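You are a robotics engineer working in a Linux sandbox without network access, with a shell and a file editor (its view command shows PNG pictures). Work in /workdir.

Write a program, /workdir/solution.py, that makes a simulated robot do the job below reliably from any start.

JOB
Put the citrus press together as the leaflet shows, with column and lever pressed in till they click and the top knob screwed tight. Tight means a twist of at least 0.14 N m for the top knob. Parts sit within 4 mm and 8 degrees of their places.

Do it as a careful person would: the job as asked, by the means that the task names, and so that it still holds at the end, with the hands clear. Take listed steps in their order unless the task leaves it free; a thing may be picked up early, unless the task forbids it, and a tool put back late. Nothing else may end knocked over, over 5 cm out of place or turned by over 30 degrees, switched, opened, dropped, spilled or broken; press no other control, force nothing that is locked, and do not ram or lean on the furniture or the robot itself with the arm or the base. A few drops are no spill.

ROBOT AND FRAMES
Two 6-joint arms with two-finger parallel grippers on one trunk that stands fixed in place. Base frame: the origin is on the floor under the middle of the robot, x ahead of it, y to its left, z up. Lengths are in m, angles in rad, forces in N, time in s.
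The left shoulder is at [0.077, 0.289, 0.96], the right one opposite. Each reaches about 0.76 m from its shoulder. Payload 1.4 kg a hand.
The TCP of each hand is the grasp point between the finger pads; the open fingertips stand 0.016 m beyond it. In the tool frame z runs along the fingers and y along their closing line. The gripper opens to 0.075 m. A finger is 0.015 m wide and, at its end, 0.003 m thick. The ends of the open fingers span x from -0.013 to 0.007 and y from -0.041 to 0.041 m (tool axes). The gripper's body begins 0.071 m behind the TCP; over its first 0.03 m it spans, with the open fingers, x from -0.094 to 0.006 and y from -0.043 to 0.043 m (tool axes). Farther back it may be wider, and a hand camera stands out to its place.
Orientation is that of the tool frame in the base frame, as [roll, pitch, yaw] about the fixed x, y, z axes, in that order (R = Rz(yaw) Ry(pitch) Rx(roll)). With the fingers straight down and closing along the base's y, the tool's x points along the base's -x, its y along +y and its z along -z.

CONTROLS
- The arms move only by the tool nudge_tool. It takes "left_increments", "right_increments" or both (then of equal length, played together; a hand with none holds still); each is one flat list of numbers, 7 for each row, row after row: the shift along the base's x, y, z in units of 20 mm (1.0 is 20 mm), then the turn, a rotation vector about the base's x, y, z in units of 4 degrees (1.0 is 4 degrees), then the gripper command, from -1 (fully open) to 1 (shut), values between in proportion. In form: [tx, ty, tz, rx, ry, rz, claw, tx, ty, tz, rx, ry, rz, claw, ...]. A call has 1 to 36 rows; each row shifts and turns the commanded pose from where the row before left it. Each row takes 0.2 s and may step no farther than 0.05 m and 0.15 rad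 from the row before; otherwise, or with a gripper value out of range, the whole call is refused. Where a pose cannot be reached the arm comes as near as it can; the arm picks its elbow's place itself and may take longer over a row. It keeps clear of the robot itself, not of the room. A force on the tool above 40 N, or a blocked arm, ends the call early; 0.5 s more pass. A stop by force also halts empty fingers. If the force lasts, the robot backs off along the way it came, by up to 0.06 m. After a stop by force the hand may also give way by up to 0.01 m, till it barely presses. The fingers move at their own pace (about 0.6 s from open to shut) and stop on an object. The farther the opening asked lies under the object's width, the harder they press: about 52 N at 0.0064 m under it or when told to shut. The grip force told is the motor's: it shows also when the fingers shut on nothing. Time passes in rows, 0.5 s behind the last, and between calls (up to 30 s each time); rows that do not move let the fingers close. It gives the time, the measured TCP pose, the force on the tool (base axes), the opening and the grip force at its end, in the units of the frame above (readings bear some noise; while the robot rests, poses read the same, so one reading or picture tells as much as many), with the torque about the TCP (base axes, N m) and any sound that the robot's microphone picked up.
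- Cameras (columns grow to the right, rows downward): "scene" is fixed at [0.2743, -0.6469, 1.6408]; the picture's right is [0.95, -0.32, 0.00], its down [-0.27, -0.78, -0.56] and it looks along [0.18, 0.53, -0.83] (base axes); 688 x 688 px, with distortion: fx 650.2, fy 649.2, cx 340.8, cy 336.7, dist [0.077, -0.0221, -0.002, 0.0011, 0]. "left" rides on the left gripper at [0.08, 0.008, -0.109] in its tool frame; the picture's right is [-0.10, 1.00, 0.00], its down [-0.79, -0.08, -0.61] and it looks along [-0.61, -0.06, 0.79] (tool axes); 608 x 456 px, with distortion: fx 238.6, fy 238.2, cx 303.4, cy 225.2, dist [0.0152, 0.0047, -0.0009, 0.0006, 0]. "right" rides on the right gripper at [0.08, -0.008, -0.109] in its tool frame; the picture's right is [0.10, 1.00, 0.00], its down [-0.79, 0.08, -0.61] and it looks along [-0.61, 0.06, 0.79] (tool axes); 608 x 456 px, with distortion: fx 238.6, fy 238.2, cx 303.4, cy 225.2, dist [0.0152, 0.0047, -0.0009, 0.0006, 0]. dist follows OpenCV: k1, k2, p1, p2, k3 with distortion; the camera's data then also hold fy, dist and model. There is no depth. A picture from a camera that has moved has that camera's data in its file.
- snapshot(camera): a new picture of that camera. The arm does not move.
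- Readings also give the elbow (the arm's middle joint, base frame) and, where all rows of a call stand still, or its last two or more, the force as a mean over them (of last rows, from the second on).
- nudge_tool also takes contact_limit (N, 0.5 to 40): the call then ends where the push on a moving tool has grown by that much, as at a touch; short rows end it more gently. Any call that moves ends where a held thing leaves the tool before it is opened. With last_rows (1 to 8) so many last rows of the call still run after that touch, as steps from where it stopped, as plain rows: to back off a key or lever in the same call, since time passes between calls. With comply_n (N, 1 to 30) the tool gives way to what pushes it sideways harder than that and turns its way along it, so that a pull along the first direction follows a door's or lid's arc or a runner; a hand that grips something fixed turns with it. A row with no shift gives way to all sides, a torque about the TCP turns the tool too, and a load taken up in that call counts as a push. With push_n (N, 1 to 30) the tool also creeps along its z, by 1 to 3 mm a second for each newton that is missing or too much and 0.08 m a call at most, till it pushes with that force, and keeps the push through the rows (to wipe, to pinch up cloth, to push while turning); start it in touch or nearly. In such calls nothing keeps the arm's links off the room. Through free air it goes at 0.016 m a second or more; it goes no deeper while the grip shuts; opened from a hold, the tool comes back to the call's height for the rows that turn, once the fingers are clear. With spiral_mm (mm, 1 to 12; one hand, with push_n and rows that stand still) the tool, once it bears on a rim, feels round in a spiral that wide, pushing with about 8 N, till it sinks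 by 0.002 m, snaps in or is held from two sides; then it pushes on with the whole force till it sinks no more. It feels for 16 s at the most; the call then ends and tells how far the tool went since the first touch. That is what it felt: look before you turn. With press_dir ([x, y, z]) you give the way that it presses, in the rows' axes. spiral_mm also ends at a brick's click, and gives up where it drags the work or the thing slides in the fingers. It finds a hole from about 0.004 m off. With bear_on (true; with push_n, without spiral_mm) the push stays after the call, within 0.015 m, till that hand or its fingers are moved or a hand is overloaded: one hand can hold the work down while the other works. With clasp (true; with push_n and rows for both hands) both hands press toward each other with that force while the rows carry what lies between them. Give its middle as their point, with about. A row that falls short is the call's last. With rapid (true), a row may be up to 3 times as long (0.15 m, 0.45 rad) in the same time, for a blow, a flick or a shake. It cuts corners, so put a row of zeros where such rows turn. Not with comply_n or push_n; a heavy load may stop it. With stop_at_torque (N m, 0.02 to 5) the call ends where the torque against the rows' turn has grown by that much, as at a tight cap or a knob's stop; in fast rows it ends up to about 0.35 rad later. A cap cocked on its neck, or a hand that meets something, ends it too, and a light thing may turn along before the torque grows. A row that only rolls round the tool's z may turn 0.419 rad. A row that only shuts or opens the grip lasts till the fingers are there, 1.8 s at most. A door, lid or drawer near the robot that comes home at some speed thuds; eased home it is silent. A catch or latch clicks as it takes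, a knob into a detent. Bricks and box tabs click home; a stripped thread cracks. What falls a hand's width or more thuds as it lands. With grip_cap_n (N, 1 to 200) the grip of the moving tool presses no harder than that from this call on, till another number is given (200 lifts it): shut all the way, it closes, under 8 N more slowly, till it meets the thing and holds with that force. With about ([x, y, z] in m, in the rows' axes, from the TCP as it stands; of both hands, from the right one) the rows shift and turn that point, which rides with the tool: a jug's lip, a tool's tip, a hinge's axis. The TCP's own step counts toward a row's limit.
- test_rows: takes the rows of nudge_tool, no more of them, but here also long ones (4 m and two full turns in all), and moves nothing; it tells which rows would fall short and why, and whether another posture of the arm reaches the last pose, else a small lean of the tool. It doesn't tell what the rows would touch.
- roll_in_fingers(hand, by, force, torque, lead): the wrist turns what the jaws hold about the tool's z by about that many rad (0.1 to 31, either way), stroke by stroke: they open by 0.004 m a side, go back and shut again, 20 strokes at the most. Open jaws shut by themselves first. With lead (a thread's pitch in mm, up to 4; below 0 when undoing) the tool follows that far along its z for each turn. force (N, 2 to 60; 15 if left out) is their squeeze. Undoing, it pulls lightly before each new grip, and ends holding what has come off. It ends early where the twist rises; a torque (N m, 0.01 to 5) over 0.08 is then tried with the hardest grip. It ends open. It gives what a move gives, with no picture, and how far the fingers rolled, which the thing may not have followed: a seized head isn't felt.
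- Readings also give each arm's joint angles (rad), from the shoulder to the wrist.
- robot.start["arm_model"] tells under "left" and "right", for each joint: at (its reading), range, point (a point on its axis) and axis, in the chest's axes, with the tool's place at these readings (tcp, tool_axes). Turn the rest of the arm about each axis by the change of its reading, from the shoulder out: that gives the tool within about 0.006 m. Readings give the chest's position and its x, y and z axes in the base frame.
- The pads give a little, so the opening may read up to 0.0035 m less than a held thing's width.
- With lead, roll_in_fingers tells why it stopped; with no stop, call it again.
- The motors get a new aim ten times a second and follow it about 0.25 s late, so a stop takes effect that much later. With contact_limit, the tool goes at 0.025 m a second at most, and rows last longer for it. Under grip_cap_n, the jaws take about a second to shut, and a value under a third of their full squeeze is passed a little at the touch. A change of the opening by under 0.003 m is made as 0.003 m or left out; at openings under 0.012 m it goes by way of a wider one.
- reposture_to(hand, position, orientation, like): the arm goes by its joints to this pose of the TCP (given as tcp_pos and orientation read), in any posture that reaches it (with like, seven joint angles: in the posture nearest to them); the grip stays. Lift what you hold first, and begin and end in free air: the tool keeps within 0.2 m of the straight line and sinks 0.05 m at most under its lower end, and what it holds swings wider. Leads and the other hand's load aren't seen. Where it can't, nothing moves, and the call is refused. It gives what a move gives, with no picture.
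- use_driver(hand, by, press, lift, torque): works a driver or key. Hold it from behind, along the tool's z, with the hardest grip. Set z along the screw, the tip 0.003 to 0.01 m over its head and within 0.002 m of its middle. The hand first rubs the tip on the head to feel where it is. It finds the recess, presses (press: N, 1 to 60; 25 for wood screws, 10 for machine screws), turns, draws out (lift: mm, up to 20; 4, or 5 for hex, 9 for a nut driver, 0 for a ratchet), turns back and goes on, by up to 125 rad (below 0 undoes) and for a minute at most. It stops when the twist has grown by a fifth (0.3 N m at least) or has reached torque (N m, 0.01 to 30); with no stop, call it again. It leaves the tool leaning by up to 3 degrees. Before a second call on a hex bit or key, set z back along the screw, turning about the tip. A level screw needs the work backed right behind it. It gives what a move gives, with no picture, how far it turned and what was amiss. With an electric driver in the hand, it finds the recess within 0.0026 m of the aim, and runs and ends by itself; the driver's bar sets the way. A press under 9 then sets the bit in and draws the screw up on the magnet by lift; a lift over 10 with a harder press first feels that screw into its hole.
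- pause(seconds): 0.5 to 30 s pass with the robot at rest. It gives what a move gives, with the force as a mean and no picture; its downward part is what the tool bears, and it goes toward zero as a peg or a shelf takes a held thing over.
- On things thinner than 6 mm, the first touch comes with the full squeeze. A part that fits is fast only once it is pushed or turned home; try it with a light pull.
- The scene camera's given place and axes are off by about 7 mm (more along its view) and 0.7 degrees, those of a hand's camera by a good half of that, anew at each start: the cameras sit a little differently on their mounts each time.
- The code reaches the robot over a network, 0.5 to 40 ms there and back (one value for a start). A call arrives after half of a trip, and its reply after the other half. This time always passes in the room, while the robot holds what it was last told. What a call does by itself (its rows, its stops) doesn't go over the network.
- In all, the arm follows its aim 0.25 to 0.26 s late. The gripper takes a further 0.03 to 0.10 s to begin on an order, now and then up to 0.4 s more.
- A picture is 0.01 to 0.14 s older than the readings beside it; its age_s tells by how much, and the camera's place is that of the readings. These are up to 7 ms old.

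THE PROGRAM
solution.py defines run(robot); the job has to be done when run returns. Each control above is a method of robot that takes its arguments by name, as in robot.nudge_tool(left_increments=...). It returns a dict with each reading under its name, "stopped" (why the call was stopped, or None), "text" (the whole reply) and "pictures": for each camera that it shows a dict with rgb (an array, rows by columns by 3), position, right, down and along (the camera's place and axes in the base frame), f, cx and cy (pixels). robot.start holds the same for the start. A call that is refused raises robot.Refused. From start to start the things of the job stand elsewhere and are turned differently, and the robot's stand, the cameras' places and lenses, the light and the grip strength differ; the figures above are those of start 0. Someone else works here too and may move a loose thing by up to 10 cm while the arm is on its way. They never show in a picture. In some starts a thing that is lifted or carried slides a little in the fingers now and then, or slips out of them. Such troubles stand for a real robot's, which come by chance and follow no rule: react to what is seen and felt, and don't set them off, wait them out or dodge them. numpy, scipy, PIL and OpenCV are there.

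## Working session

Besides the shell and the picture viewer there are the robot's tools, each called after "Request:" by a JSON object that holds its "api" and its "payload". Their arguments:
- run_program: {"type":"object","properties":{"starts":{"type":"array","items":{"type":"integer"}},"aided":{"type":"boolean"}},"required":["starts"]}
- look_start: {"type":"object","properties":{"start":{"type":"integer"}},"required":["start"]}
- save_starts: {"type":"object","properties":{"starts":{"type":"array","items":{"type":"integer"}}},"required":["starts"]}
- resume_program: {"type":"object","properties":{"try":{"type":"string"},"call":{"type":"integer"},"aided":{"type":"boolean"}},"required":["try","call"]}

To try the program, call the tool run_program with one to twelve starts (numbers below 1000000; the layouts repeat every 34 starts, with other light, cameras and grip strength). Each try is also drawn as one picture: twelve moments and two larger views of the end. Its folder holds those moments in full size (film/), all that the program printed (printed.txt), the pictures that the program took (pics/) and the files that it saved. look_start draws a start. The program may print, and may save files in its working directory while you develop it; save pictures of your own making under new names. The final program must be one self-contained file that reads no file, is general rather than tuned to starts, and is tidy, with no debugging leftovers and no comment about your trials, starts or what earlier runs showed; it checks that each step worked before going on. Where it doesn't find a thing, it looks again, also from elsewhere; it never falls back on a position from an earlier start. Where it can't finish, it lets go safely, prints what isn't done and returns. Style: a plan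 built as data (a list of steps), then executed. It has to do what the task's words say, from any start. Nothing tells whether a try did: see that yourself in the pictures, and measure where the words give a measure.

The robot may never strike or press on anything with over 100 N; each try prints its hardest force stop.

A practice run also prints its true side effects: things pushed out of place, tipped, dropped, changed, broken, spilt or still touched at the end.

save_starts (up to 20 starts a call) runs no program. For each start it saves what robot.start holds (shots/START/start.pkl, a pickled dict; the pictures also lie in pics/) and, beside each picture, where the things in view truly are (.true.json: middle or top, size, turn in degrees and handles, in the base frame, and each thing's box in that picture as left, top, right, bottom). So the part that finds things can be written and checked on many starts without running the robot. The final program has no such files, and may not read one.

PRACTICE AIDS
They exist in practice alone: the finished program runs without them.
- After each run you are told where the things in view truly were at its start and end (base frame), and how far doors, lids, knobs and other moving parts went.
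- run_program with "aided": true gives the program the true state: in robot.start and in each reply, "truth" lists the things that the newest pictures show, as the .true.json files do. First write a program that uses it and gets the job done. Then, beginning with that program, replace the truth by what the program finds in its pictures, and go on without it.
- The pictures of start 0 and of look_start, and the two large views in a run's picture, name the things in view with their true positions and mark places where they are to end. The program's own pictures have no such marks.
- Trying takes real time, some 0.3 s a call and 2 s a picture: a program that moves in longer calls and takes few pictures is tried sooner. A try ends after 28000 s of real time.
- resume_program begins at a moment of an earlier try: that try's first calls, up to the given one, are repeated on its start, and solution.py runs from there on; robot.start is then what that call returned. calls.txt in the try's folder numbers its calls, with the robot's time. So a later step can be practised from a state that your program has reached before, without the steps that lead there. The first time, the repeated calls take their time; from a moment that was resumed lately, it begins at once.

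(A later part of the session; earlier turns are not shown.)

```bash
cd /workdir && cat src/h_rig.py
```

```text
# ---------------------------------------------------------------- moving and looking

PARKED = {"left": np.array([0.35, -0.45, 1.9, 1.4, 0, 0]), "right": np.array([-0.35, -0.45, 1.9, 1.4, 0, 0])}


class Snag(Exception):
    """Something did not go as meant; the step that meets it tries anew."""


def other_hand(hand):
    return HANDS[1 - HANDS.index(hand)]


def eased(count):
    run = np.arange(1, count + 1) / count
    return run * run * (3 - 2 * run)


class Rig:
    """The robot with its belief: moves in the true base frame, and takes pictures into the belief."""

    DRAG = np.array([2.5, 5.0, 2.0, 4.0, 4.5, 3.5]) * 1e-3
    STIFFNESS = np.array([80.0, 80.0, 70.0, 14.0, 12.0, 12.0])

    def __init__(self, robot):
        self.robot, self.belief, self.reply, self.chance = robot, Belief(), robot.start, np.random.default_rng(1)
        self.aim = {hand: self.reading(hand) for hand in HANDS}
        self.asked = {hand: FULL_OPEN for hand in HANDS}
        self.bias = {hand: np.zeros(6) for hand in HANDS}
        self.way = {hand: np.zeros(6) for hand in HANDS}
        self.adrift = {hand: False for hand in HANDS}
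        self.clicks, self.missed = 0, dict.fromkeys(PARTS, 0)
        self.note(robot.start)
        self.wanted = {hand: self.joints(hand) for hand in HANDS}
        for camera in ("scene", *HANDS):
            self.mount(View(camera, robot.start["pictures"][camera]))

    def mount(self, view):
        """Start a camera's pose off; a hand's camera is set right by the fingers that it sees."""
        name, hand = view.camera + " camera", view.camera if view.camera in HANDS else None
        local = nominal_mount(hand) if hand else view.told
        axes = np.kron(np.eye(2), local[:3, :3])
        doubt = spread_of((3, 3, 5.5), 0.35) if hand else spread_of((6, 6, 11), 0.6)
        self.belief.put(name, local, axes @ doubt @ axes.T, hand)
        if hand:
            view.pose, tool = self.belief.pose(name), self.tool(hand)
            fingers, body = gripper_meshes(hand, round(self.opening(hand) / MM))
            slopes, doubt = self.belief.between(hand, name)
            fit = Fit(view, fingers, tool, doubt, [(body, tool)])
            if fit.support > 0.4:
                self.belief.learn(slopes, doubt, fit.twist, fit.left)

    def reading(self, hand):
        return pose(self.reply[hand + "_tcp_pos"], Rotation.from_euler("xyz", self.reply[hand + "_orientation"]).as_matrix())

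    def note(self, reply):
        self.reply = reply
        self.clicks += any(word in str(reply.get("heard")) for word in ("snap", "click"))
        for hand in HANDS:
            swing, lift, _, elbow, pitch, yaw, roll = reply[hand + "_joint angles"]
            side = 1 if hand == "right" else -1
            q = np.array([side * swing, lift, elbow, pitch, side * (np.pi / 2 - yaw), side * roll])
            q += np.linalg.lstsq(jacobian(hand, q), twist_between(forward(hand, q), self.reading(hand)), rcond=0.02)[0]
            self.belief.moved(hand, q)

    def tool(self, hand):
        return self.belief.pose(hand)

    def joints(self, hand):
        return self.belief.arms[hand].q

    def opening(self, hand):
        return self.reply[hand + "_opening"]

    def twisting(self, hand):
        """The torque on the tool about the upright."""
        return self.reply[hand + "_moment"][2]

    def room(self, hand, ignore=(), alone=False):
        other = other_hand(hand)
        return Room(self.belief, hand, ignore, None if alone else arm_balls(self.belief, other, self.opening(other)))

    def play(self, hand, aims, **options):
        """Send the commanded poses as rows, slower where the arm is stretched; returns why they ended early, or None."""
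        rows, last = [], self.aim[hand]
        for aim in aims:
            step, elbows = twist_between(last, aim), np.nan_to_num(backward(hand, np.array([last, aim]))[:, 2], nan=JOINT_LOW[2])
            elbow_pace = np.interp(elbows.mean(), (0.55, STRETCHED, 1.2), (0.025, 0.07, 0.25))
            count = 1 + int(max(np.linalg.norm(step[:3]) / 0.048, np.linalg.norm(step[3:]) / 0.145, np.ptp(elbows) / elbow_pace))
            rows += [[*step[:3] / count / 0.02, *step[3:] / count / (4 * DEG), 1 - 2 * self.asked[hand] / FULL_OPEN]] * count
            last = aim
        for first in range(0, len(rows), 36):
            flat = [float(x) for row in rows[first:first + 36] for x in row]
            self.note(self.robot.nudge_tool(**{hand + "_increments": flat}, **options))
            ended = self.reply["stopped"] or next((str(value) for key, value in self.reply.items() if "out of reach" in key), None)
            if ended:
                self.anchor(hand)
                return ended
        self.aim[hand] = last
        return None

    def anchor(self, hand):
        """Rows count from the commanded pose, which an early end leaves unknown: name it anew, right where the arm is."""
        arm = self.belief.arms[hand]
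        arm.load, self.way[hand], self.bias[hand], self.wanted[hand] = arm.mass, np.zeros(6), np.zeros(6), arm.q
        aim = self.aim_for(hand, arm.q)
        try:
            self.note(self.robot.reposture_to(hand=hand, position=aim[:3, 3].tolist(), like=list(self.reply[hand + "_joint angles"]),
                                              orientation=Rotation.from_matrix(aim[:3, :3]).as_euler("xyz").tolist()))
            self.adrift[hand] = bool(self.reply["stopped"])
        except self.robot.Refused:
            self.adrift[hand] = True
        self.aim[hand] = self.reading(hand) if self.adrift[hand] else aim

    def aim_for(self, hand, q):
        """The pose to command for a posture: ahead of each joint's friction and of the load's sag."""
        weight = holding_torques(hand, q, self.belief.arms[hand].load) - holding_torques(hand, q, 0.0)
        ahead = self.way[hand] * self.DRAG + self.bias[hand] - weight / self.STIFFNESS
        return forward(hand, np.clip(q + ahead, JOINT_LOW - [0, 0, 0.12, 0, 0, 0], JOINT_HIGH))

    def follow(self, hand, postures, **options):
        """Go through joint postures; returns why that ended early, or None."""
        if leeway(np.array(postures)).min() < -0.12:
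            raise Snag("out of reach")
        aims, last = [], self.joints(hand)
        for q in postures:
            self.way[hand] = np.clip(self.way[hand] + (q - last) / 0.002, -1, 1)
            aims.append(self.aim_for(hand, q))
            self.wanted[hand] = last = q
        return self.play(hand, aims, **options)

    def travel(self, hand, goal, ignore=()):
        """Go to a joint posture by a free way."""
        if self.adrift[hand]:
            self.anchor(hand)
        path = self.room(hand, ignore).route(self.joints(hand), goal, self.opening(hand), self.chance)
        if path is None:
            raise Snag("no free way")
        postures = []
        for a, b in zip(path, path[1:]):
            tools = forward(hand, np.linspace(a, b, 9))
            length, turn = np.sum([gap(A, B) for A, B in zip(tools, tools[1:])], 0)
            count = 2 + int(max(length / 0.03, turn / 0.095, abs(b - a).max() / 0.12))
            postures += [a + (b - a) * u for u in eased(count)] + [b]
        ended = self.follow(hand, postures)
        if ended:
            raise Snag(ended)
        if goal[2] < STRETCHED:
            self.come_to_rest()

    def come_to_rest(self):
        self.note(self.robot.pause(seconds=2.5))

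    def travel_to_best(self, hand, postures, scores):
        """Go to the best of the postures that can be got to; tells whether one could."""
        for q in postures[np.argsort(-scores)[:3]]:
            try:
                self.travel(hand, q)
                return True
            except Snag:
                continue
        return False

    def park(self, hand):
        if abs(self.joints(hand) - PARKED[hand]).max() > 0.1:
            self.travel(hand, PARKED[hand])

    def slide(self, hand, goal, step=0.012, **options):
        """Go to a tool pose in a straight line; returns why it ended early, or None."""
        arm = self.belief.arms[hand]
        start, arm.load = self.tool(hand), arm.mass
        twist = twist_between(start, goal)
        count = 1 + int(max(np.linalg.norm(twist[:3]) / step, np.linalg.norm(twist[3:]) / 0.06))
        tools = np.array([nudged(start, twist * u) for u in eased(count)])
        return self.follow(hand, arm.joints(tools), **options)

    def settle(self, hand, goal, sideways=0.001, upward=0.0018, point=(0, 0, 0), tries=5):
        """Correct in free air till a point of the tool frame is where the goal puts it; tells whether it got there."""
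        wanted = self.belief.arms[hand].joints(goal)
        for attempt in range(tries + 1):
            miss = carry(goal, point) - carry(self.tool(hand), point)
            if np.linalg.norm(miss[:2]) < sideways and abs(miss[2]) < upward and gap(self.tool(hand), goal)[1] < 0.8 * DEG:
                return True
            if attempt < tries:
                self.trim(hand, 0.5 * twist_between(forward(hand, self.joints(hand)), forward(hand, self.wanted[hand])))
                if self.follow(hand, [wanted]):
                    break
        return False

    def trim(self, hand, twist):
        """Aim ahead by a twist of the tool, but for what of it would only stretch a straight arm."""
        weights = np.array([1, 1, 1, 0.3, 0.3, 0.3])
        slopes = weights[:, None] * jacobian(hand, self.joints(hand))
        bias = self.bias[hand] + np.linalg.solve(slopes.T @ slopes + 0.025 ** 2 * np.eye(6), slopes.T @ (weights * twist))
        self.bias[hand] = bias / max(1, abs(bias).max() / 0.04)

    def strain(self, hand, q):
        """How far the most strained joint gives for each newton that the tool presses down with."""
        return (abs(holding_torques(hand, q, 1 / 9.81) - holding_torques(hand, q, 0.0)) / self.STIFFNESS).max(-1)

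    def press(self, hand, goal, force, stir=0.0, rows=2):
        """Stay at the goal and bear down by straining the joints, while circling in ever wider and then narrower rounds."""
        arm, run = self.belief.arms[hand], np.arange(1, rows + 1)
        radii = stir * abs(np.sin(np.pi * run / rows)) ** 0.7
        tools = np.array([shift(r * np.cos(k), r * np.sin(k)) @ goal for k, r in zip(run, radii)])
        arm.load = arm.mass - force / 9.81
        return self.follow(hand, arm.joints(tools))

    def jab(self, hand, goal, force):
        """One short push down on the spot; a lasting strain of that size would count as a blocked arm."""
        arm, aims = self.belief.arms[hand], []
        for share in (0.5, 1, 0.5, 0):
            arm.load = arm.mass - share * force / 9.81
            aims.append(self.aim_for(hand, arm.joints(goal)))
        return self.play(hand, aims)

    def jaws(self, hand, opening, force=None):
        self.asked[hand] = opening
        self.play(hand, [self.aim[hand]], **({"grip_cap_n": force} if force else {}))

    def picture(self, camera):
        view = View(camera, self.robot.snapshot(camera=camera)["pictures"][camera])
        view.posture = self.joints(camera) if camera in HANDS else None
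        self.mask(view)
        return view

    def mask(self, view):
        view.pose = self.belief.pose(view.camera + " camera")
        pieces, centres, radii = [(TRUNK, np.eye(4))] if view.camera == "scene" else [], [], []
        for hand, arm in self.belief.arms.items():
            pieces += [(mesh, self.tool(hand)) for mesh in gripper_meshes(hand, round(self.opening(hand) / MM))]
            links, sizes = link_balls(hand, arm.q + arm.bent(arm.q))
            centres += list(links)
            radii += list(sizes * 1.1)
            if hand != view.camera:
                centres += list(carry(self.tool(hand), [(x, 0, -0.123) for x in np.linspace(0.089, 0, 9)]))
                radii += [0.021] + [0.011] * 8
        view.block(pieces, (centres, radii))

    def study(self, view, first=(), only=None):
        """Learn from each part that the picture should show, the surest first; returns the fits by name."""
        belief, camera, worth = self.belief, view.camera + " camera", {}
        for name in belief.parts() if only is None else only:
            points = carry(belief.pose(name), PARTS[name].hull)
            size = view.shows(points).sum() * (view.focal[0] * 0.008 / max(view.depth(points.mean(0)), 0.05)) ** 2
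            if size > 500 or (name in first and size > 0):
                worth[name] = size / (np.trace(belief.between(name, camera)[1][:3, :3]) + 0.002 ** 2)
        fits = {name: belief.sight(view, name) for name in sorted(worth, key=worth.get, reverse=True)}
        for name, fit in fits.items():
            self.missed[name] = 0 if fit.support > 0.6 * PARTS[name].crisp else self.missed[name] + (fit.seen > 40 and not fit.good)
        return fits

    def look(self, camera, first=()):
        """Study a new picture, and a later one if nothing in it is as expected."""
        fits = self.study(self.picture(camera), first)
        if any(fit.seen > 30 for fit in fits.values()) and not any(fit.good for fit in fits.values()):
            self.come_to_rest()
            fits = self.study(self.picture(camera), first)
        return fits

    def viewpoints(self, hand, target, distances):
        """Free postures from which the hand's camera sees the target, with the unit rays from the target to the camera."""
        room, mount = self.room(hand), self.belief.local[hand + " camera"]
        ahead = np.arctan2(*(target - SHOULDER[hand])[1::-1])
        turn, tilt, distance, aside = np.array(list(itertools.product(
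            np.arange(-100, 101, 12.5) * DEG, np.arange(-10, 91, 10) * DEG, distances, (-0.5, 0, 0.5)))).T
        tools = np.tile(np.eye(4), (len(turn), 1, 1))
        tools[:, :3, :3] = aimed(ahead + turn, tilt)
        local = carry(mount, unit(np.c_[aside, 0 * aside - 0.42, 0 * aside + 1]) * distance[:, None])
        tools[:, :3, 3] = target - np.einsum("nij,nj->ni", tools[:, :3, :3], local)
        q = room.arm.joints(tools)
        able = leeway(q) > 0.1
        able[able] = room.clearance(q[able], self.opening(hand)) > 0.028
        rays = placed(tools[able], mount[None, :3, 3])[:, 0] - target
        return q[able], rays, abs(aside[able])
```

```bash
cd /workdir && cat src/i_finder.py
```

```text
# ---------------------------------------------------------------- finding things

SURVEY = [("left", (0.34, 0.27)), ("left", (0.58, 0.22)), ("left", (0.58, -0.05)), ("left", (0.34, 0.0)),
          ("right", (0.34, -0.22)), ("right", (0.58, -0.25)), ("right", (0.58, -0.52)), ("right", (0.34, -0.5))]
NEEDED = (0.68, 0.66, 0.57, 0.52)
COLUMN_BODY = 0.204
END_FOR_END = shift(z=COLUMN_BODY) @ rot_x(np.pi)
SEARCHED = np.array([(0.1, -0.8), (0.95, 0.46)])


class Volume:
    """The colours that some pictures show at each point of a grid over the table, leaving out the things that are known."""

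    def __init__(self, views, known, cell, height):
        self.cell, self.border = cell, 30
        self.low = np.r_[SEARCHED[0] - self.border * cell, TABLE_TOP + cell / 2]
        self.shape = np.r_[np.ceil(np.ptp(SEARCHED, axis=0) / cell) + 2 * self.border, np.ceil(height / cell)].astype(int)
        cells = np.indices(self.shape[:2] - 2 * self.border).reshape(2, -1).T + self.border
        self.feet, self.spots = cells @ (self.shape[1] * self.shape[2], self.shape[2]), self.low[:2] + cells * cell
        self.tints, weights = np.zeros((self.shape.prod(), 6), np.float32), np.zeros(self.shape.prod(), np.float32)
        least = np.ones_like(weights)
        for view in views:
            clear = view.clear_of(known)
            for layer in range(self.shape[2]):
                points = np.c_[self.spots, np.full(len(cells), self.low[2] + layer * cell)]
                shown = np.flatnonzero(view.shows(points))
                u, v = view.cells(view.project(points[shown]))
                shown, tints = shown[clear[v, u]], view.tints[v, u][clear[v, u]] * view.TINT
                at, weight = self.feet[shown] + layer, np.minimum(view.focal[0] * MM / view.depth(points[shown]), 0.9) ** 2
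                self.tints[at] += weight[:, None] * tints
                weights[at] += weight
                least[at] = np.minimum(least[at], tints[:, NOT_WOOD])
        wood = (self.tints[:, NOT_WOOD] < 0.3 * weights).reshape(self.shape)[..., 0]
        self.tints /= weights[:, None] + 0.015
        self.filled = (self.tints[:, NOT_WOOD] + np.where(weights > 0, least, 0.5)) / 2
        patches, count = ndimage.label(ndimage.binary_opening(wood, iterations=2))
        self.table = np.zeros(wood.shape, np.uint8)
        if count:
            sizes = np.bincount(patches[patches > 0])
            top = np.argwhere((sizes > 0.1 * sizes.max())[patches])
            cv2.fillConvexPoly(self.table, cv2.convexHull(top[:, ::-1].astype(np.int32)), 1)

    def offsets(self, points):
        cells = np.round(points / self.cell - (0, 0, 0.5)).astype(int)
        return np.clip(cells, (-self.border, -self.border, 0), (self.border, self.border, self.shape[2] - 1)) @ (
            self.shape[1] * self.shape[2], self.shape[2], 1)

    def candidates(self, part, rest, count):
        """The poses at which the part's colours are there and the space around it is empty, best first."""
        chance, found, half = np.random.default_rng(0), [], self.shape[2] * self.cell / 2
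        tinted = ndimage.maximum_filter(self.tints[:, part.tint].reshape(self.shape).max(2), 7)
        tinted *= part.name in ("base", "leaflet") or self.table
        hopeful = np.flatnonzero(tinted.ravel()[self.feet // self.shape[2]] > 0.35)
        rest = shift(*-carry(rest, part.mesh.centre)[:2]) @ rest
        inside, outside = (chance.permutation(points[abs(carry(rest, points)[:, 2] - half) < half + slack])[:140]
                           for points, slack in ((part.hull, 0.002), (part.halo, 0)))
        turns = part.turns if abs(rest[2, 2]) > 0.99 else 1
        for yaw in np.arange(*part.headings / turns - (0, 0.01), np.clip(0.011 / part.mesh.radius, 0.08, 0.4)):
            T = rot_z(yaw) @ rest
            within, without, tints = self.offsets(carry(T, inside)), self.offsets(carry(T, outside)), part.tints(inside)
            likely = hopeful[self.tints[self.feet[hopeful, None] + within[:16], tints[:16]].mean(1) > 0.3]
            feet = self.feet[likely, None]
            score = self.tints[feet + within, tints].mean(1) - self.filled[feet + without].mean(1)
            found += [(score[k], shift(*self.spots[likely[k]], TABLE_TOP) @ T) for k in np.argsort(-score)[:300]]
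        chosen = []
        for score, T in sorted(found, key=lambda one: -one[0]):
            if len(chosen) == count or score < 0.05:
                break
            if all(np.linalg.norm(carry(T, part.mesh.centre) - carry(kept, part.mesh.centre)) > max(0.025, 0.3 * part.mesh.radius)
                   or (abs(part.alike @ inv(kept)[None] @ T - np.eye(4))[:, :3, :3].max((1, 2)).min() > 0.7) for kept in chosen):
                chosen.append(T)
        return chosen


def level(fit):
    return nudged(fit.expected, fit.twist * (1, 1, 0, 0, 0, 1))


class Finder:
    def __init__(self, rig):
        self.rig, self.belief, self.eyes, self.met = rig, rig.belief, [], set()

    def look_over(self, hand, spot, distances):
        """A picture of a spot from well above it, and from elsewhere than before; None if there is no such place."""
        rig, target = self.rig, np.r_[spot, TABLE_TOP + 0.02][:3]
        rig.park(other_hand(hand))
        q, rays, aside = rig.viewpoints(hand, target, distances)
        new = np.min([np.linalg.norm(target + rays - eye, axis=1) for eye in self.eyes] + [np.full(len(q), 0.12)], 0)
        score = 2 * np.minimum(unit(rays)[:, 2], 0.9) + 8 * new - 0.5 * aside - 0.15 * np.linalg.norm(q - rig.joints(hand), axis=1)
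        if not rig.travel_to_best(hand, q, score):
            return None
        self.eyes.append(self.belief.pose(hand + " camera")[:3, 3])
        return rig.picture(hand)

    def tour(self, stops, distances):
        """A picture of the whole scene, and one of each spot by the hand that is named with it."""
        for hand in HANDS:
            self.rig.park(hand)
        views = [self.rig.picture("scene")] + [self.look_over(hand, spot, distances) for hand, spot in stops]
        return [view for view in views if view is not None and view.tints is not None]

    def close_ups(self, spot):
        near, far = nearer_first(spot)
        return self.tour([(far, spot), (near, spot), (near, spot)], (0.24, 0.3, 0.36))

    def missing(self):
        return [name for name in PARTS if name not in self.belief.local]

    def search(self, views=()):
        """Look till nothing is missing: in the given pictures first, then all over the table, from new places each time and
        content with a fainter match."""
        for attempt in range(not views, len(NEEDED)):
            if not self.missing():
                return
            views = self.tour(SURVEY, (0.34, 0.4) if attempt < 2 else (0.27, 0.34)) if attempt else views
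            self.drop_unseen(views)
            if "base" in self.missing():
                self.find_base(views)
            if "leaflet" in self.missing() and "base" in self.belief.local:
                self.find(["leaflet"], views, cell=0.008, height=0.03)
            if "base" in self.belief.local:
                self.find([name for name in self.missing() if name != "leaflet"], views, need=NEEDED[attempt])
        if self.missing():
            raise Snag("not found: " + ", ".join(self.missing()))

    def drop_unseen(self, views):
        """Forget the loose things that the pictures do not show where they were: what falls may knock others aside."""
        loose = [name for name in self.belief.parts(None) if PARTS[name].pinches and name != "base" and self.belief.on_table(name)]
        for view in self.revisit(views):
            self.rig.study(view, only=self.belief.parts())
        for name in loose:
            if self.rig.missed[name] > 1:
                log('doubted',name)
                self.belief.forget(name)

    def revisit(self, views):
        """Go through earlier pictures, with the belief's arm put back to where each was taken."""
        for view in views:
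            now = self.rig.joints(view.camera) if view.camera in HANDS else None
            if now is not None:
                self.belief.moved(view.camera, view.posture)
            view.pose = self.belief.pose(view.camera + " camera")
            yield view
            view.pose = self.belief.pose(view.camera + " camera")
            if now is not None:
                self.belief.moved(view.camera, now)

    def known(self):
        return [(PARTS[name].mesh, self.belief.pose(name)) for name in self.belief.parts()]

    @staticmethod
    def clearest(part, T, views):
        def size(view):
            points = carry(T, part.hull)
            return view.shows(points).mean() ** 2 * min(view.focal[0] * MM / max(view.depth(points.mean(0)), 0.05), 1.0)

        return sorted(views, key=size, reverse=True)[:4]

    def checked(self, part, T, views, on_table=True):
        """A candidate laid onto the edges of the pictures that show it best: how well it fits (1 as usual), and its better pose."""
        supports, phases, place = [], part.phases, max(4, 0.1 * part.mesh.radius / MM)
        for view in self.clearest(part, T, views):
            doubt = resting_doubt(part.name, place, 6) + spread_of(1.5, 0.3) if on_table else spread_of((2, 2, 5), (3, 3, 5))
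            fit = max((Fit(view, part.mesh, T @ phase, doubt, self.known()) for phase in phases), key=lambda fit: fit.support)
            if fit.seen > 25:
                supports.append(fit.support / part.crisp)
                if supports[-1] > 0.6:
                    T, phases = level(fit) if on_table else fit.pose, phases[:1]
            if len(supports) == 2 and max(supports) < 0.5:
                break
        return (np.mean(sorted(supports)[-3:]) if len(supports) > 1 else 0.0), T

    def propped(self, part, T, views):
        """Like checked, for a candidate that may lean on something."""
        doubt, T = spread_of((6, 6, 7), (9, 9, 7)), raised(T, 0.005)
        for view in self.clearest(part, T, views):
            fit = Fit(view, part.mesh, T, doubt, self.known())
            if fit.seen > 25 and fit.support > 0.65 * part.crisp:
                T, doubt = fit.pose, fit.left + spread_of(2.5, 3)
        rating, T = self.checked(part, T, views, False)
        return (rating - 0.12) * (carry(T, part.hull)[:, 2].min() > TABLE_TOP - 0.004), T

    def rated(self, part, volume, views, count):
        """Ratings and poses for a part. One that was met before may have fallen over since, or onto something."""
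        fallen = part.name in self.met
        guesses = [T for rest in (part.falls if fallen else [part.rest]) for T in volume.candidates(part, rest, count)]
        options = sorted((self.checked(part, T, views) for T in guesses), key=lambda option: -option[0])
        if fallen and options and options[0][0] < 0.92:
            options += [self.propped(part, T, views) for _, T in options[:5]]
        return options

    def overlaps(self, part, T):
        """Whether the part, at that pose, would be where a known thing is."""
        def clash(one, other, between):
            apart = np.linalg.norm(carry(between, one.mesh.centre) - other.mesh.centre)
            return (apart < 0.4 * min(one.mesh.radius, other.mesh.radius, 0.04)
                    or (other.solid.distance(carry(between, one.hull)) < 0).mean() > 0.04)

        return any(clash(part, PARTS[name], inv(self.belief.pose(name)) @ T) or clash(PARTS[name], part, inv(T) @ self.belief.pose(name))
                   for name in self.belief.parts())

    def find(self, names, views, cell=0.005, height=0.065, need=0.68):
        """Take those of the named things into the belief that the pictures show, the clearest first."""
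        found, before = [], None
        while len(found) not in (before, len(names)):
            volume, before = Volume(list(self.revisit(views)), self.known(), cell, height), len(found)
            many = len(names) - before > 3 and not found
            options = [(*option, name) for name in names if name not in found
                       for option in self.rated(PARTS[name], volume, views, 6 if many else 8)]
            del volume
            for rating, T, name in sorted(options, key=lambda option: -option[0]):
                if rating > (0.85 if many else need) and name not in found and not self.overlaps(PARTS[name], T):
                    self.admit(name, T)
                    found.append(name)
        for view in self.revisit(views):
            self.rig.study(view, only=found)
        if "column" in found:
            self.turn_stud_right(views)

    def admit(self, name, T):
        part = PARTS[name]
        doubt = resting_doubt(name, 5, 4) if part.lies_flat(T) else spread_of(4, 4)
        doubt[3:, 3:] += np.outer(T[:3, 2], T[:3, 2]) * (len(part.phases) > 1) * (90 * DEG) ** 2
        self.belief.put(name, T, doubt)
        self.rig.missed[name] = 0
        self.met.add(name)

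    def find_among(self, name, poses, views, need):
        """Take a part into the belief if the pictures show it near one of the poses; tells whether they do."""
        views = list(self.revisit(views))
        options, lowest = [self.checked(PARTS[name], T, views, False) for T in poses], min(T[2, 3] for T in poses)
        rating, T = max(((rating * (T[2, 3] > lowest - 0.007), T) for rating, T in options), key=lambda option: option[0])
        log('among',name,rating)
        if rating > need:
            self.belief.put(name, T, spread_of(3, 3))
            for view in self.revisit(views):
                self.rig.study(view, [name], only=[name])
        return rating > need

    def turn_stud_right(self, views):
        """The column's ends look much alike; the stud's is the one beyond which a narrow ridge, duller than the wood, goes on."""
        for tip in carry(self.belief.pose("column"), np.outer((0, COLUMN_BODY), UP)):
            view = self.look_over(nearer_first(tip)[0], tip, (0.22, 0.27, 0.33))
            if view is not None and view.tints is not None:
                self.rig.study(view, ["column"])
                views = [*views, view]
        T, votes, weights = self.belief.pose("column"), np.zeros(2), np.zeros(2)
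        for view, end in itertools.product(list(self.revisit(views)), (0, 1)):
            axis = carry(T, np.outer(end * COLUMN_BODY + (2 * end - 1) * np.arange(-4, 22) * MM, UP))
            grid = axis + np.arange(-10, 11)[:, None, None] * MM * unit(np.cross(T[:3, 2], axis[4] - view.pose[:3, 3]))
            if view.shows(grid[2:-2]).all():
                pixels = view.project(grid).astype(np.float32)
                tone = ndimage.uniform_filter1d(cv2.remap(view.tones, pixels, None, cv2.INTER_LINEAR) @ (0.5, 1, 1) * view.TONE, 3, 0)
                dip = np.maximum(np.minimum(tone[1:8], tone[13:20]) - tone[7:14], 0)
                weight = np.linalg.det(pixels[[11, 10], [4, 5]] - pixels[10, 4]) ** 2
                votes[end] += weight * ndimage.uniform_filter1d(dip ** 0.7, 9, 1)[:, 4:].max()
                weights[end] += weight
        beyond = (votes + 0.015 * 0.25) / (weights + 0.015)
        log('stud',beyond,weights)
        if beyond[0] > beyond[1]:
            self.belief.put("column", T @ END_FOR_END, resting_doubt("column", 5, 1))
            for view in self.revisit(views):
                self.rig.study(view, only=["column"])

    def find_base(self, views):
        """The base is found in one picture alone; by it the cameras of all the others are set right."""
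        part, options = PARTS["base"], []
        for view in self.revisit(views):
            for T in Volume([view], [], 0.008, 0.05).candidates(part, part.rest, 3):
                fit = Fit(view, part.mesh, T, spread_of((14, 14, 6), (2, 2, 12)))
                options.append((fit.support * min(fit.seen, 150), fit.support, level(fit), view))
        _, support, T, first = max(options, key=lambda option: option[0], default=(0, 0, None, None))
        if support > 0.55:
            self.belief.put("base", T, resting_doubt("base", 30, 6))
            self.rig.missed["base"] = 0
            for view in self.revisit([first] + [view for view in views if view is not first]):
                self.belief.sight(view, "base", 0.5)

    def calibrate(self, hand):
        """Look at the base from two quite different postures, to learn how this arm's readings are off."""
        rig, centre = self.rig, carry(self.belief.pose("base"), PARTS["base"].mesh.centre)
        rig.park(other_hand(hand))
        for liking in (-1, 1):
            q, rays, aside = rig.viewpoints(hand, centre, (0.28, 0.34))
            score = (liking * np.linalg.norm(q - rig.joints(hand), axis=1) - 0.3 * aside - 3 * np.maximum(0.6 - unit(rays)[:, 2], 0)
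                     - 9 * (self.belief.arms[hand].tool(q)[:, 2, 3] < TABLE_TOP + 0.12))
            if rig.travel_to_best(hand, q, score):
                rig.look(hand)
```

```bash
cd /workdir && cat src/j_hands.py
```

```text
# ---------------------------------------------------------------- taking and setting down

class Hands:
    """Takes parts up, looks at them in the fingers and sets them down."""

    def __init__(self, rig):
        self.rig, self.belief = rig, rig.belief
        self.name, self.held, self.origin = None, None, None

    def reach(self, hand, tool, ignore=()):
        q = self.belief.arms[hand].joints(tool)
        if leeway(q) < 0:
            raise Snag("out of reach")
        self.rig.travel(hand, q, ignore)

    def roomiest(self, hand, tool, width):
        """The opening with which the fingers pass down to a grasp with the most room."""
        room, tools = self.rig.room(hand), np.array([raised(tool, height) for height in np.linspace(0, 0.03, 5)])

        def worth(opening):
            points, radii = gripper_balls(round(opening, 3), True)
            return min(room.to_things(placed(tools, points), radii).min(), 0.008) - 0.03 * opening

        return max((jaw_gap(width, extra) for extra in (0.01, 0.014, 0.018, 0.024)), key=worth)

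    def get_ready(self, hand, opening):
        """Get the other arm out of the way, and set the empty fingers to an opening where they meet nothing in doing so."""
        rig, room = self.rig, self.rig.room(hand, alone=True)
        rig.park(other_hand(hand))
        if min(room.clearance(rig.joints(hand), width, True) for width in np.linspace(rig.opening(hand), opening, 4)) < 0.012:
            rig.park(hand)
        rig.jaws(hand, opening, 200)
        if rig.opening(hand) > opening + 0.004:
            rig.jaws(hand, FULL_OPEN)
            raise Snag("something is between the fingers")

    def make_sure_of(self, name, hand, margin):
        """Look at a part on the way to it; the margin is how many mm and degrees it may have shifted."""
        self.belief.loosen(name, spread_of((margin, margin, 0), (0, 0, margin * (PARTS[name].turns < 9))))
        fit = self.rig.look(hand, [name]).get(name)
        if fit and fit.seen > 30 and fit.support < 0.4 * PARTS[name].crisp:
            raise Snag(f"the {name} is not where it was")

    def pinch(self, name, leg, force):
        """Bring the fingers round a part, looking on the way, and shut them."""
        rig, belief, hand = self.rig, self.belief, leg.hand

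        def grasp(height=0.0):
            return belief.arms[hand].drawn_in(raised(askew(belief.pose(name) @ leg.variant @ leg.grasp, leg.skew), height))

        self.get_ready(hand, FULL_OPEN if leg.skew else self.roomiest(hand, grasp(), leg.width))
        self.reach(hand, grasp(PICK_RISE))
        for height, margin, within in ((0.025, 3.0, 0.002), (0.0, 1.0, 0.0015)):
            self.make_sure_of(name, hand, margin)
            ended = rig.slide(hand, grasp(height))
            if ended:
                raise Snag(ended)
            rig.settle(hand, grasp(height), within, 0.0015 + height / 5, tries=3)
        if gap(rig.tool(hand), grasp())[0] > 0.005:
            raise Snag(f"the fingers do not get round the {name}")
        rig.jaws(hand, 0.0, force)
        if not max(leg.width - 0.005, 0.0005) < rig.opening(hand) < leg.width + (0.025 if leg.skew else 0.003):
            raise Snag(f"the fingers did not close on the {name}")

    def drag(self, name, leg):
        """Slide a thing over the table to the leg's goal."""
        rig, belief, hand = self.rig, self.belief, leg.hand
        self.pinch(name, leg, 200)
        start, lay = rig.tool(hand), belief.pose(name)
        rig.slide(hand, leg.goal @ inv(lay) @ start, 0.006)
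        belief.put(name, shift(*(rig.tool(hand) - start)[:2, 3]) @ lay, resting_doubt(name, 6, 5))
        self.free(hand)
        for camera in (hand, "scene"):
            rig.look(camera, [name])

    def shove(self, name, hand, first, last):
        """Push a part over the table with shut fingers, which go from the first tool pose to the last."""
        rig, lay = self.rig, self.belief.pose(name)
        self.get_ready(hand, SHUT)
        self.reach(hand, raised(first, PICK_RISE))
        self.make_sure_of(name, hand, 3.0)
        first, last = shift(*(self.belief.pose(name) - lay)[:3, 3]) @ [first, last]
        if not rig.slide(hand, first):
            rig.settle(hand, first, 0.002, 0.0015, tries=3)
        if gap(rig.tool(hand), first)[0] < 0.005:
            rig.slide(hand, last, 0.004)
        rig.slide(hand, raised(rig.tool(hand), PICK_RISE))

    def take(self, name, leg, force):
        rig, belief, hand = self.rig, self.belief, leg.hand
        self.pinch(name, leg, force)
        if leg.skew:
            leg = replace(leg, width=max(leg.width, rig.opening(hand)))
            self.see_swing(name, leg)
        self.name, self.held, self.origin = name, leg, belief.pose(name) @ leg.variant
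        belief.hand_over(name, hand)
        belief.loosen(name, belief.in_fingers(name, (0.5, 3, 0.5), (3, 1, 3)))
        if not leg.skew:
            square = belief.in_fingers(name, (50, 0.3, 50), (0.7, 50, 0.7))
            belief.pin(name, hand, rig.tool(hand) @ inv(leg.variant @ leg.grasp), square)
        belief.arms[hand].mass, belief.arms[hand].wobble = PARTS[name].mass, 0.5 if leg.width > 0.008 else 5.0
        rig.slide(hand, raised(rig.tool(hand), PICK_RISE))
        self.look_at_held()

    def see_swing(self, name, leg):
        """See how far a part that was pinched askew has swung into line."""
        view, lies, doubt = self.rig.picture(leg.hand), self.belief.pose(name), resting_doubt(name, 5, 6)
        square = lies @ leg.variant @ leg.grasp
        fits = [Fit(view, PARTS[name].mesh, askew(square, share * leg.skew) @ inv(square) @ lies, doubt) for share in (1, 0.7, 0.35, 0)]
        self.belief.put(name, level(max(fits, key=lambda fit: fit.support)), doubt)
        self.rig.study(view, [name])

    def rename(self, change):
        """The held part has turned out to lie in the fingers otherwise than was thought, by a change in its own frame."""
        self.belief.put(self.name, self.belief.local[self.name] @ change, spread_of(2, 1), self.held.hand)
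        self.origin = self.origin @ inv(self.held.variant) @ change @ self.held.variant

    def holds(self):
        return self.held is not None and self.rig.opening(self.held.hand) > max(self.held.width - (0.02 if self.held.skew else 0.007), 0.0005)

    def check_hold(self):
        if not self.holds():
            raise Snag(f"the {self.name} slipped out of the fingers")

    def look_at_held(self, others=()):
        self.check_hold()
        self.belief.loosen(self.name, self.belief.slid(self.name, 1.5))
        self.rig.look(self.held.hand, [self.name, *others])

    def tool_for(self, goal):
        self.check_hold()
        return goal @ inv(self.belief.local[self.name] @ self.held.variant)

    def set_down(self, goal):
        rig, hand, name, variant = self.rig, self.held.hand, self.name, self.held.variant
        self.reach(hand, self.tool_for(raised(goal, 0.04)))
        self.look_at_held()
        rig.slide(hand, self.tool_for(raised(goal, 0.008)))
        rig.settle(hand, self.tool_for(raised(goal, 0.005)), 0.003, 0.0015, tries=3)
        rig.slide(hand, self.tool_for(raised(goal, -0.005)), 0.004)
        self.let_go()
        self.belief.put(name, goal @ inv(variant), resting_doubt(name, 4, 4))
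        self.withdraw(hand)
        rig.look(hand, [name])

    def let_go(self):
        rig, hand = self.rig, self.held.hand
        self.belief.hand_over(self.name, None)
        self.belief.arms[hand].mass = 0.0
        rig.slide(hand, rig.tool(hand))
        rig.jaws(hand, jaw_gap(self.held.width, PICK_GAP), 200)
        self.name, self.held = None, None

    def give_up(self):
        """The held part is gone from the fingers."""
        self.belief.forget(self.name)
        self.belief.arms[self.held.hand].mass = 0.0
        self.name, self.held = None, None

    def free(self, hand):
        """Open the fingers if they are shut on something, and get them away from whatever is near."""
        rig = self.rig
        if rig.asked[hand] == 0:
            rig.jaws(hand, jaw_gap(rig.opening(hand), PICK_GAP), 200)
        if rig.room(hand, alone=True).clearance(rig.joints(hand), rig.opening(hand)) < 0.015:
            self.withdraw(hand)

    def way_out(self, hand, tool):
        """The tool pose at the end of the freest straight way out of this one, for the open fingers."""
        room, options = self.rig.room(hand), [(-1.0, tool)]
        for back, up, length in itertools.product((0, 1, 3), (0, 1), (0.03, 0.06)):
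            if back or up:
                way = unit(up * UP - back * tool[:3, 2])
                tools = np.array([shift(*way * d) @ tool for d in np.linspace(0.004, length, 8)])
                q = room.arm.joints(tools)
                if leeway(q).min() > 0:
                    clear = np.minimum(room.clearance(q, self.rig.opening(hand), True), 0.02)
                    options.append((4 * min(clear.min(), 0.004) + clear[-1] + 0.3 * clear.mean() + 0.01 * length, tools[-1]))
        return max(options, key=lambda option: option[0])[1]

    def withdraw(self, hand):
        self.rig.slide(hand, self.way_out(hand, self.rig.tool(hand)), 0.015)

    def enter(self, hand, tool, names):
        """Bring the open fingers round the first of the named parts, and look on the way."""
        local = inv(self.belief.pose(names[0])) @ tool
        self.reach(hand, self.way_out(hand, tool))
        self.rig.look(hand, names)
        self.rig.slide(hand, self.belief.pose(names[0]) @ local)

    def watch(self, hand, target, worker, anew):
        """Bring the free hand's camera to where it sees the target past the working arm, and from another side than that arm's
        camera or, when it is to look anew, than before."""
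        rig = self.rig
        q, rays, aside = rig.viewpoints(hand, target, (0.17, 0.22, 0.28, 0.36))
        centres, radii = arm_balls(self.belief, worker, rig.opening(worker), loaded=False)
        lines = target + unit(rays)[:, None] * np.linspace(0.025, 0.2, 12)[:, None]
        past = np.minimum(Room.to_balls(lines, 0.0, centres, radii), 0.02)
        known = unit(self.belief.pose((hand if anew else worker) + " camera")[:3, 3] - target)
        score = (60 * past - 6 * np.linalg.norm(rays, axis=1) - (4 if anew else 1.5) * abs(unit(rays) @ known) - 0.4 * aside
                 - 2 * abs(unit(rays)[:, 2] - 0.3) - 0.1 * np.linalg.norm(q - rig.joints(hand), axis=1))
        return rig.travel_to_best(hand, q, score)
```

```bash
cd /workdir && awk '{ if (length($0)>m) m=length($0) } END {print m}' solution.py; awk 'length($0)>140' solution.py | wc -l; python -m pyflakes solution.py 2>&1 | head; grep -n "open(\|pickle\|log(\|trace(step\|truth" solution.py | grep -v "np.log" | head; grep -n "^ *#" solution.py; python - <<'E'
import ast,re
s=open('/workdir/solution.py').read()
t=ast.parse(s)
names=[n.name for n in ast.walk(t) if isinstance(n,(ast.FunctionDef,ast.ClassDef))]
for n in t.body:
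    if isinstance(n,ast.Assign):
        for x in ast.walk(n.targets[0]):
            if isinstance(x,ast.Name): names.append(x.id)
for n in sorted(set(names)):
    if len(re.findall(r'\b'+n+r'\b',s))<2: print('unused',n)
E
md5sum solution.py; cp solution.py dev/cand_a.py
```

```text
142
1
python3.13: No module named pyflakes
20:# ---------------------------------------------------------------- poses
92:# ---------------------------------------------------------------- meshes (built in mm)
221:# ---------------------------------------------------------------- pictures
516:# ---------------------------------------------------------------- the gripper as the cameras see it
539:# ---------------------------------------------------------------- the arms' geometry
682:# ---------------------------------------------------------------- the parts (in mm; z up as mounted, y from cup to column)
867:# ---------------------------------------------------------------- what the robot believes
1046:# ---------------------------------------------------------------- free space
1172:# ---------------------------------------------------------------- choosing grasps
1488:# ---------------------------------------------------------------- moving and looking
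1765:# ---------------------------------------------------------------- finding things
2052:# ---------------------------------------------------------------- taking and setting down
2256:# ---------------------------------------------------------------- mounting
unused __len__
761e5fa396eae5b88c9528e1bada6187  solution.py
```

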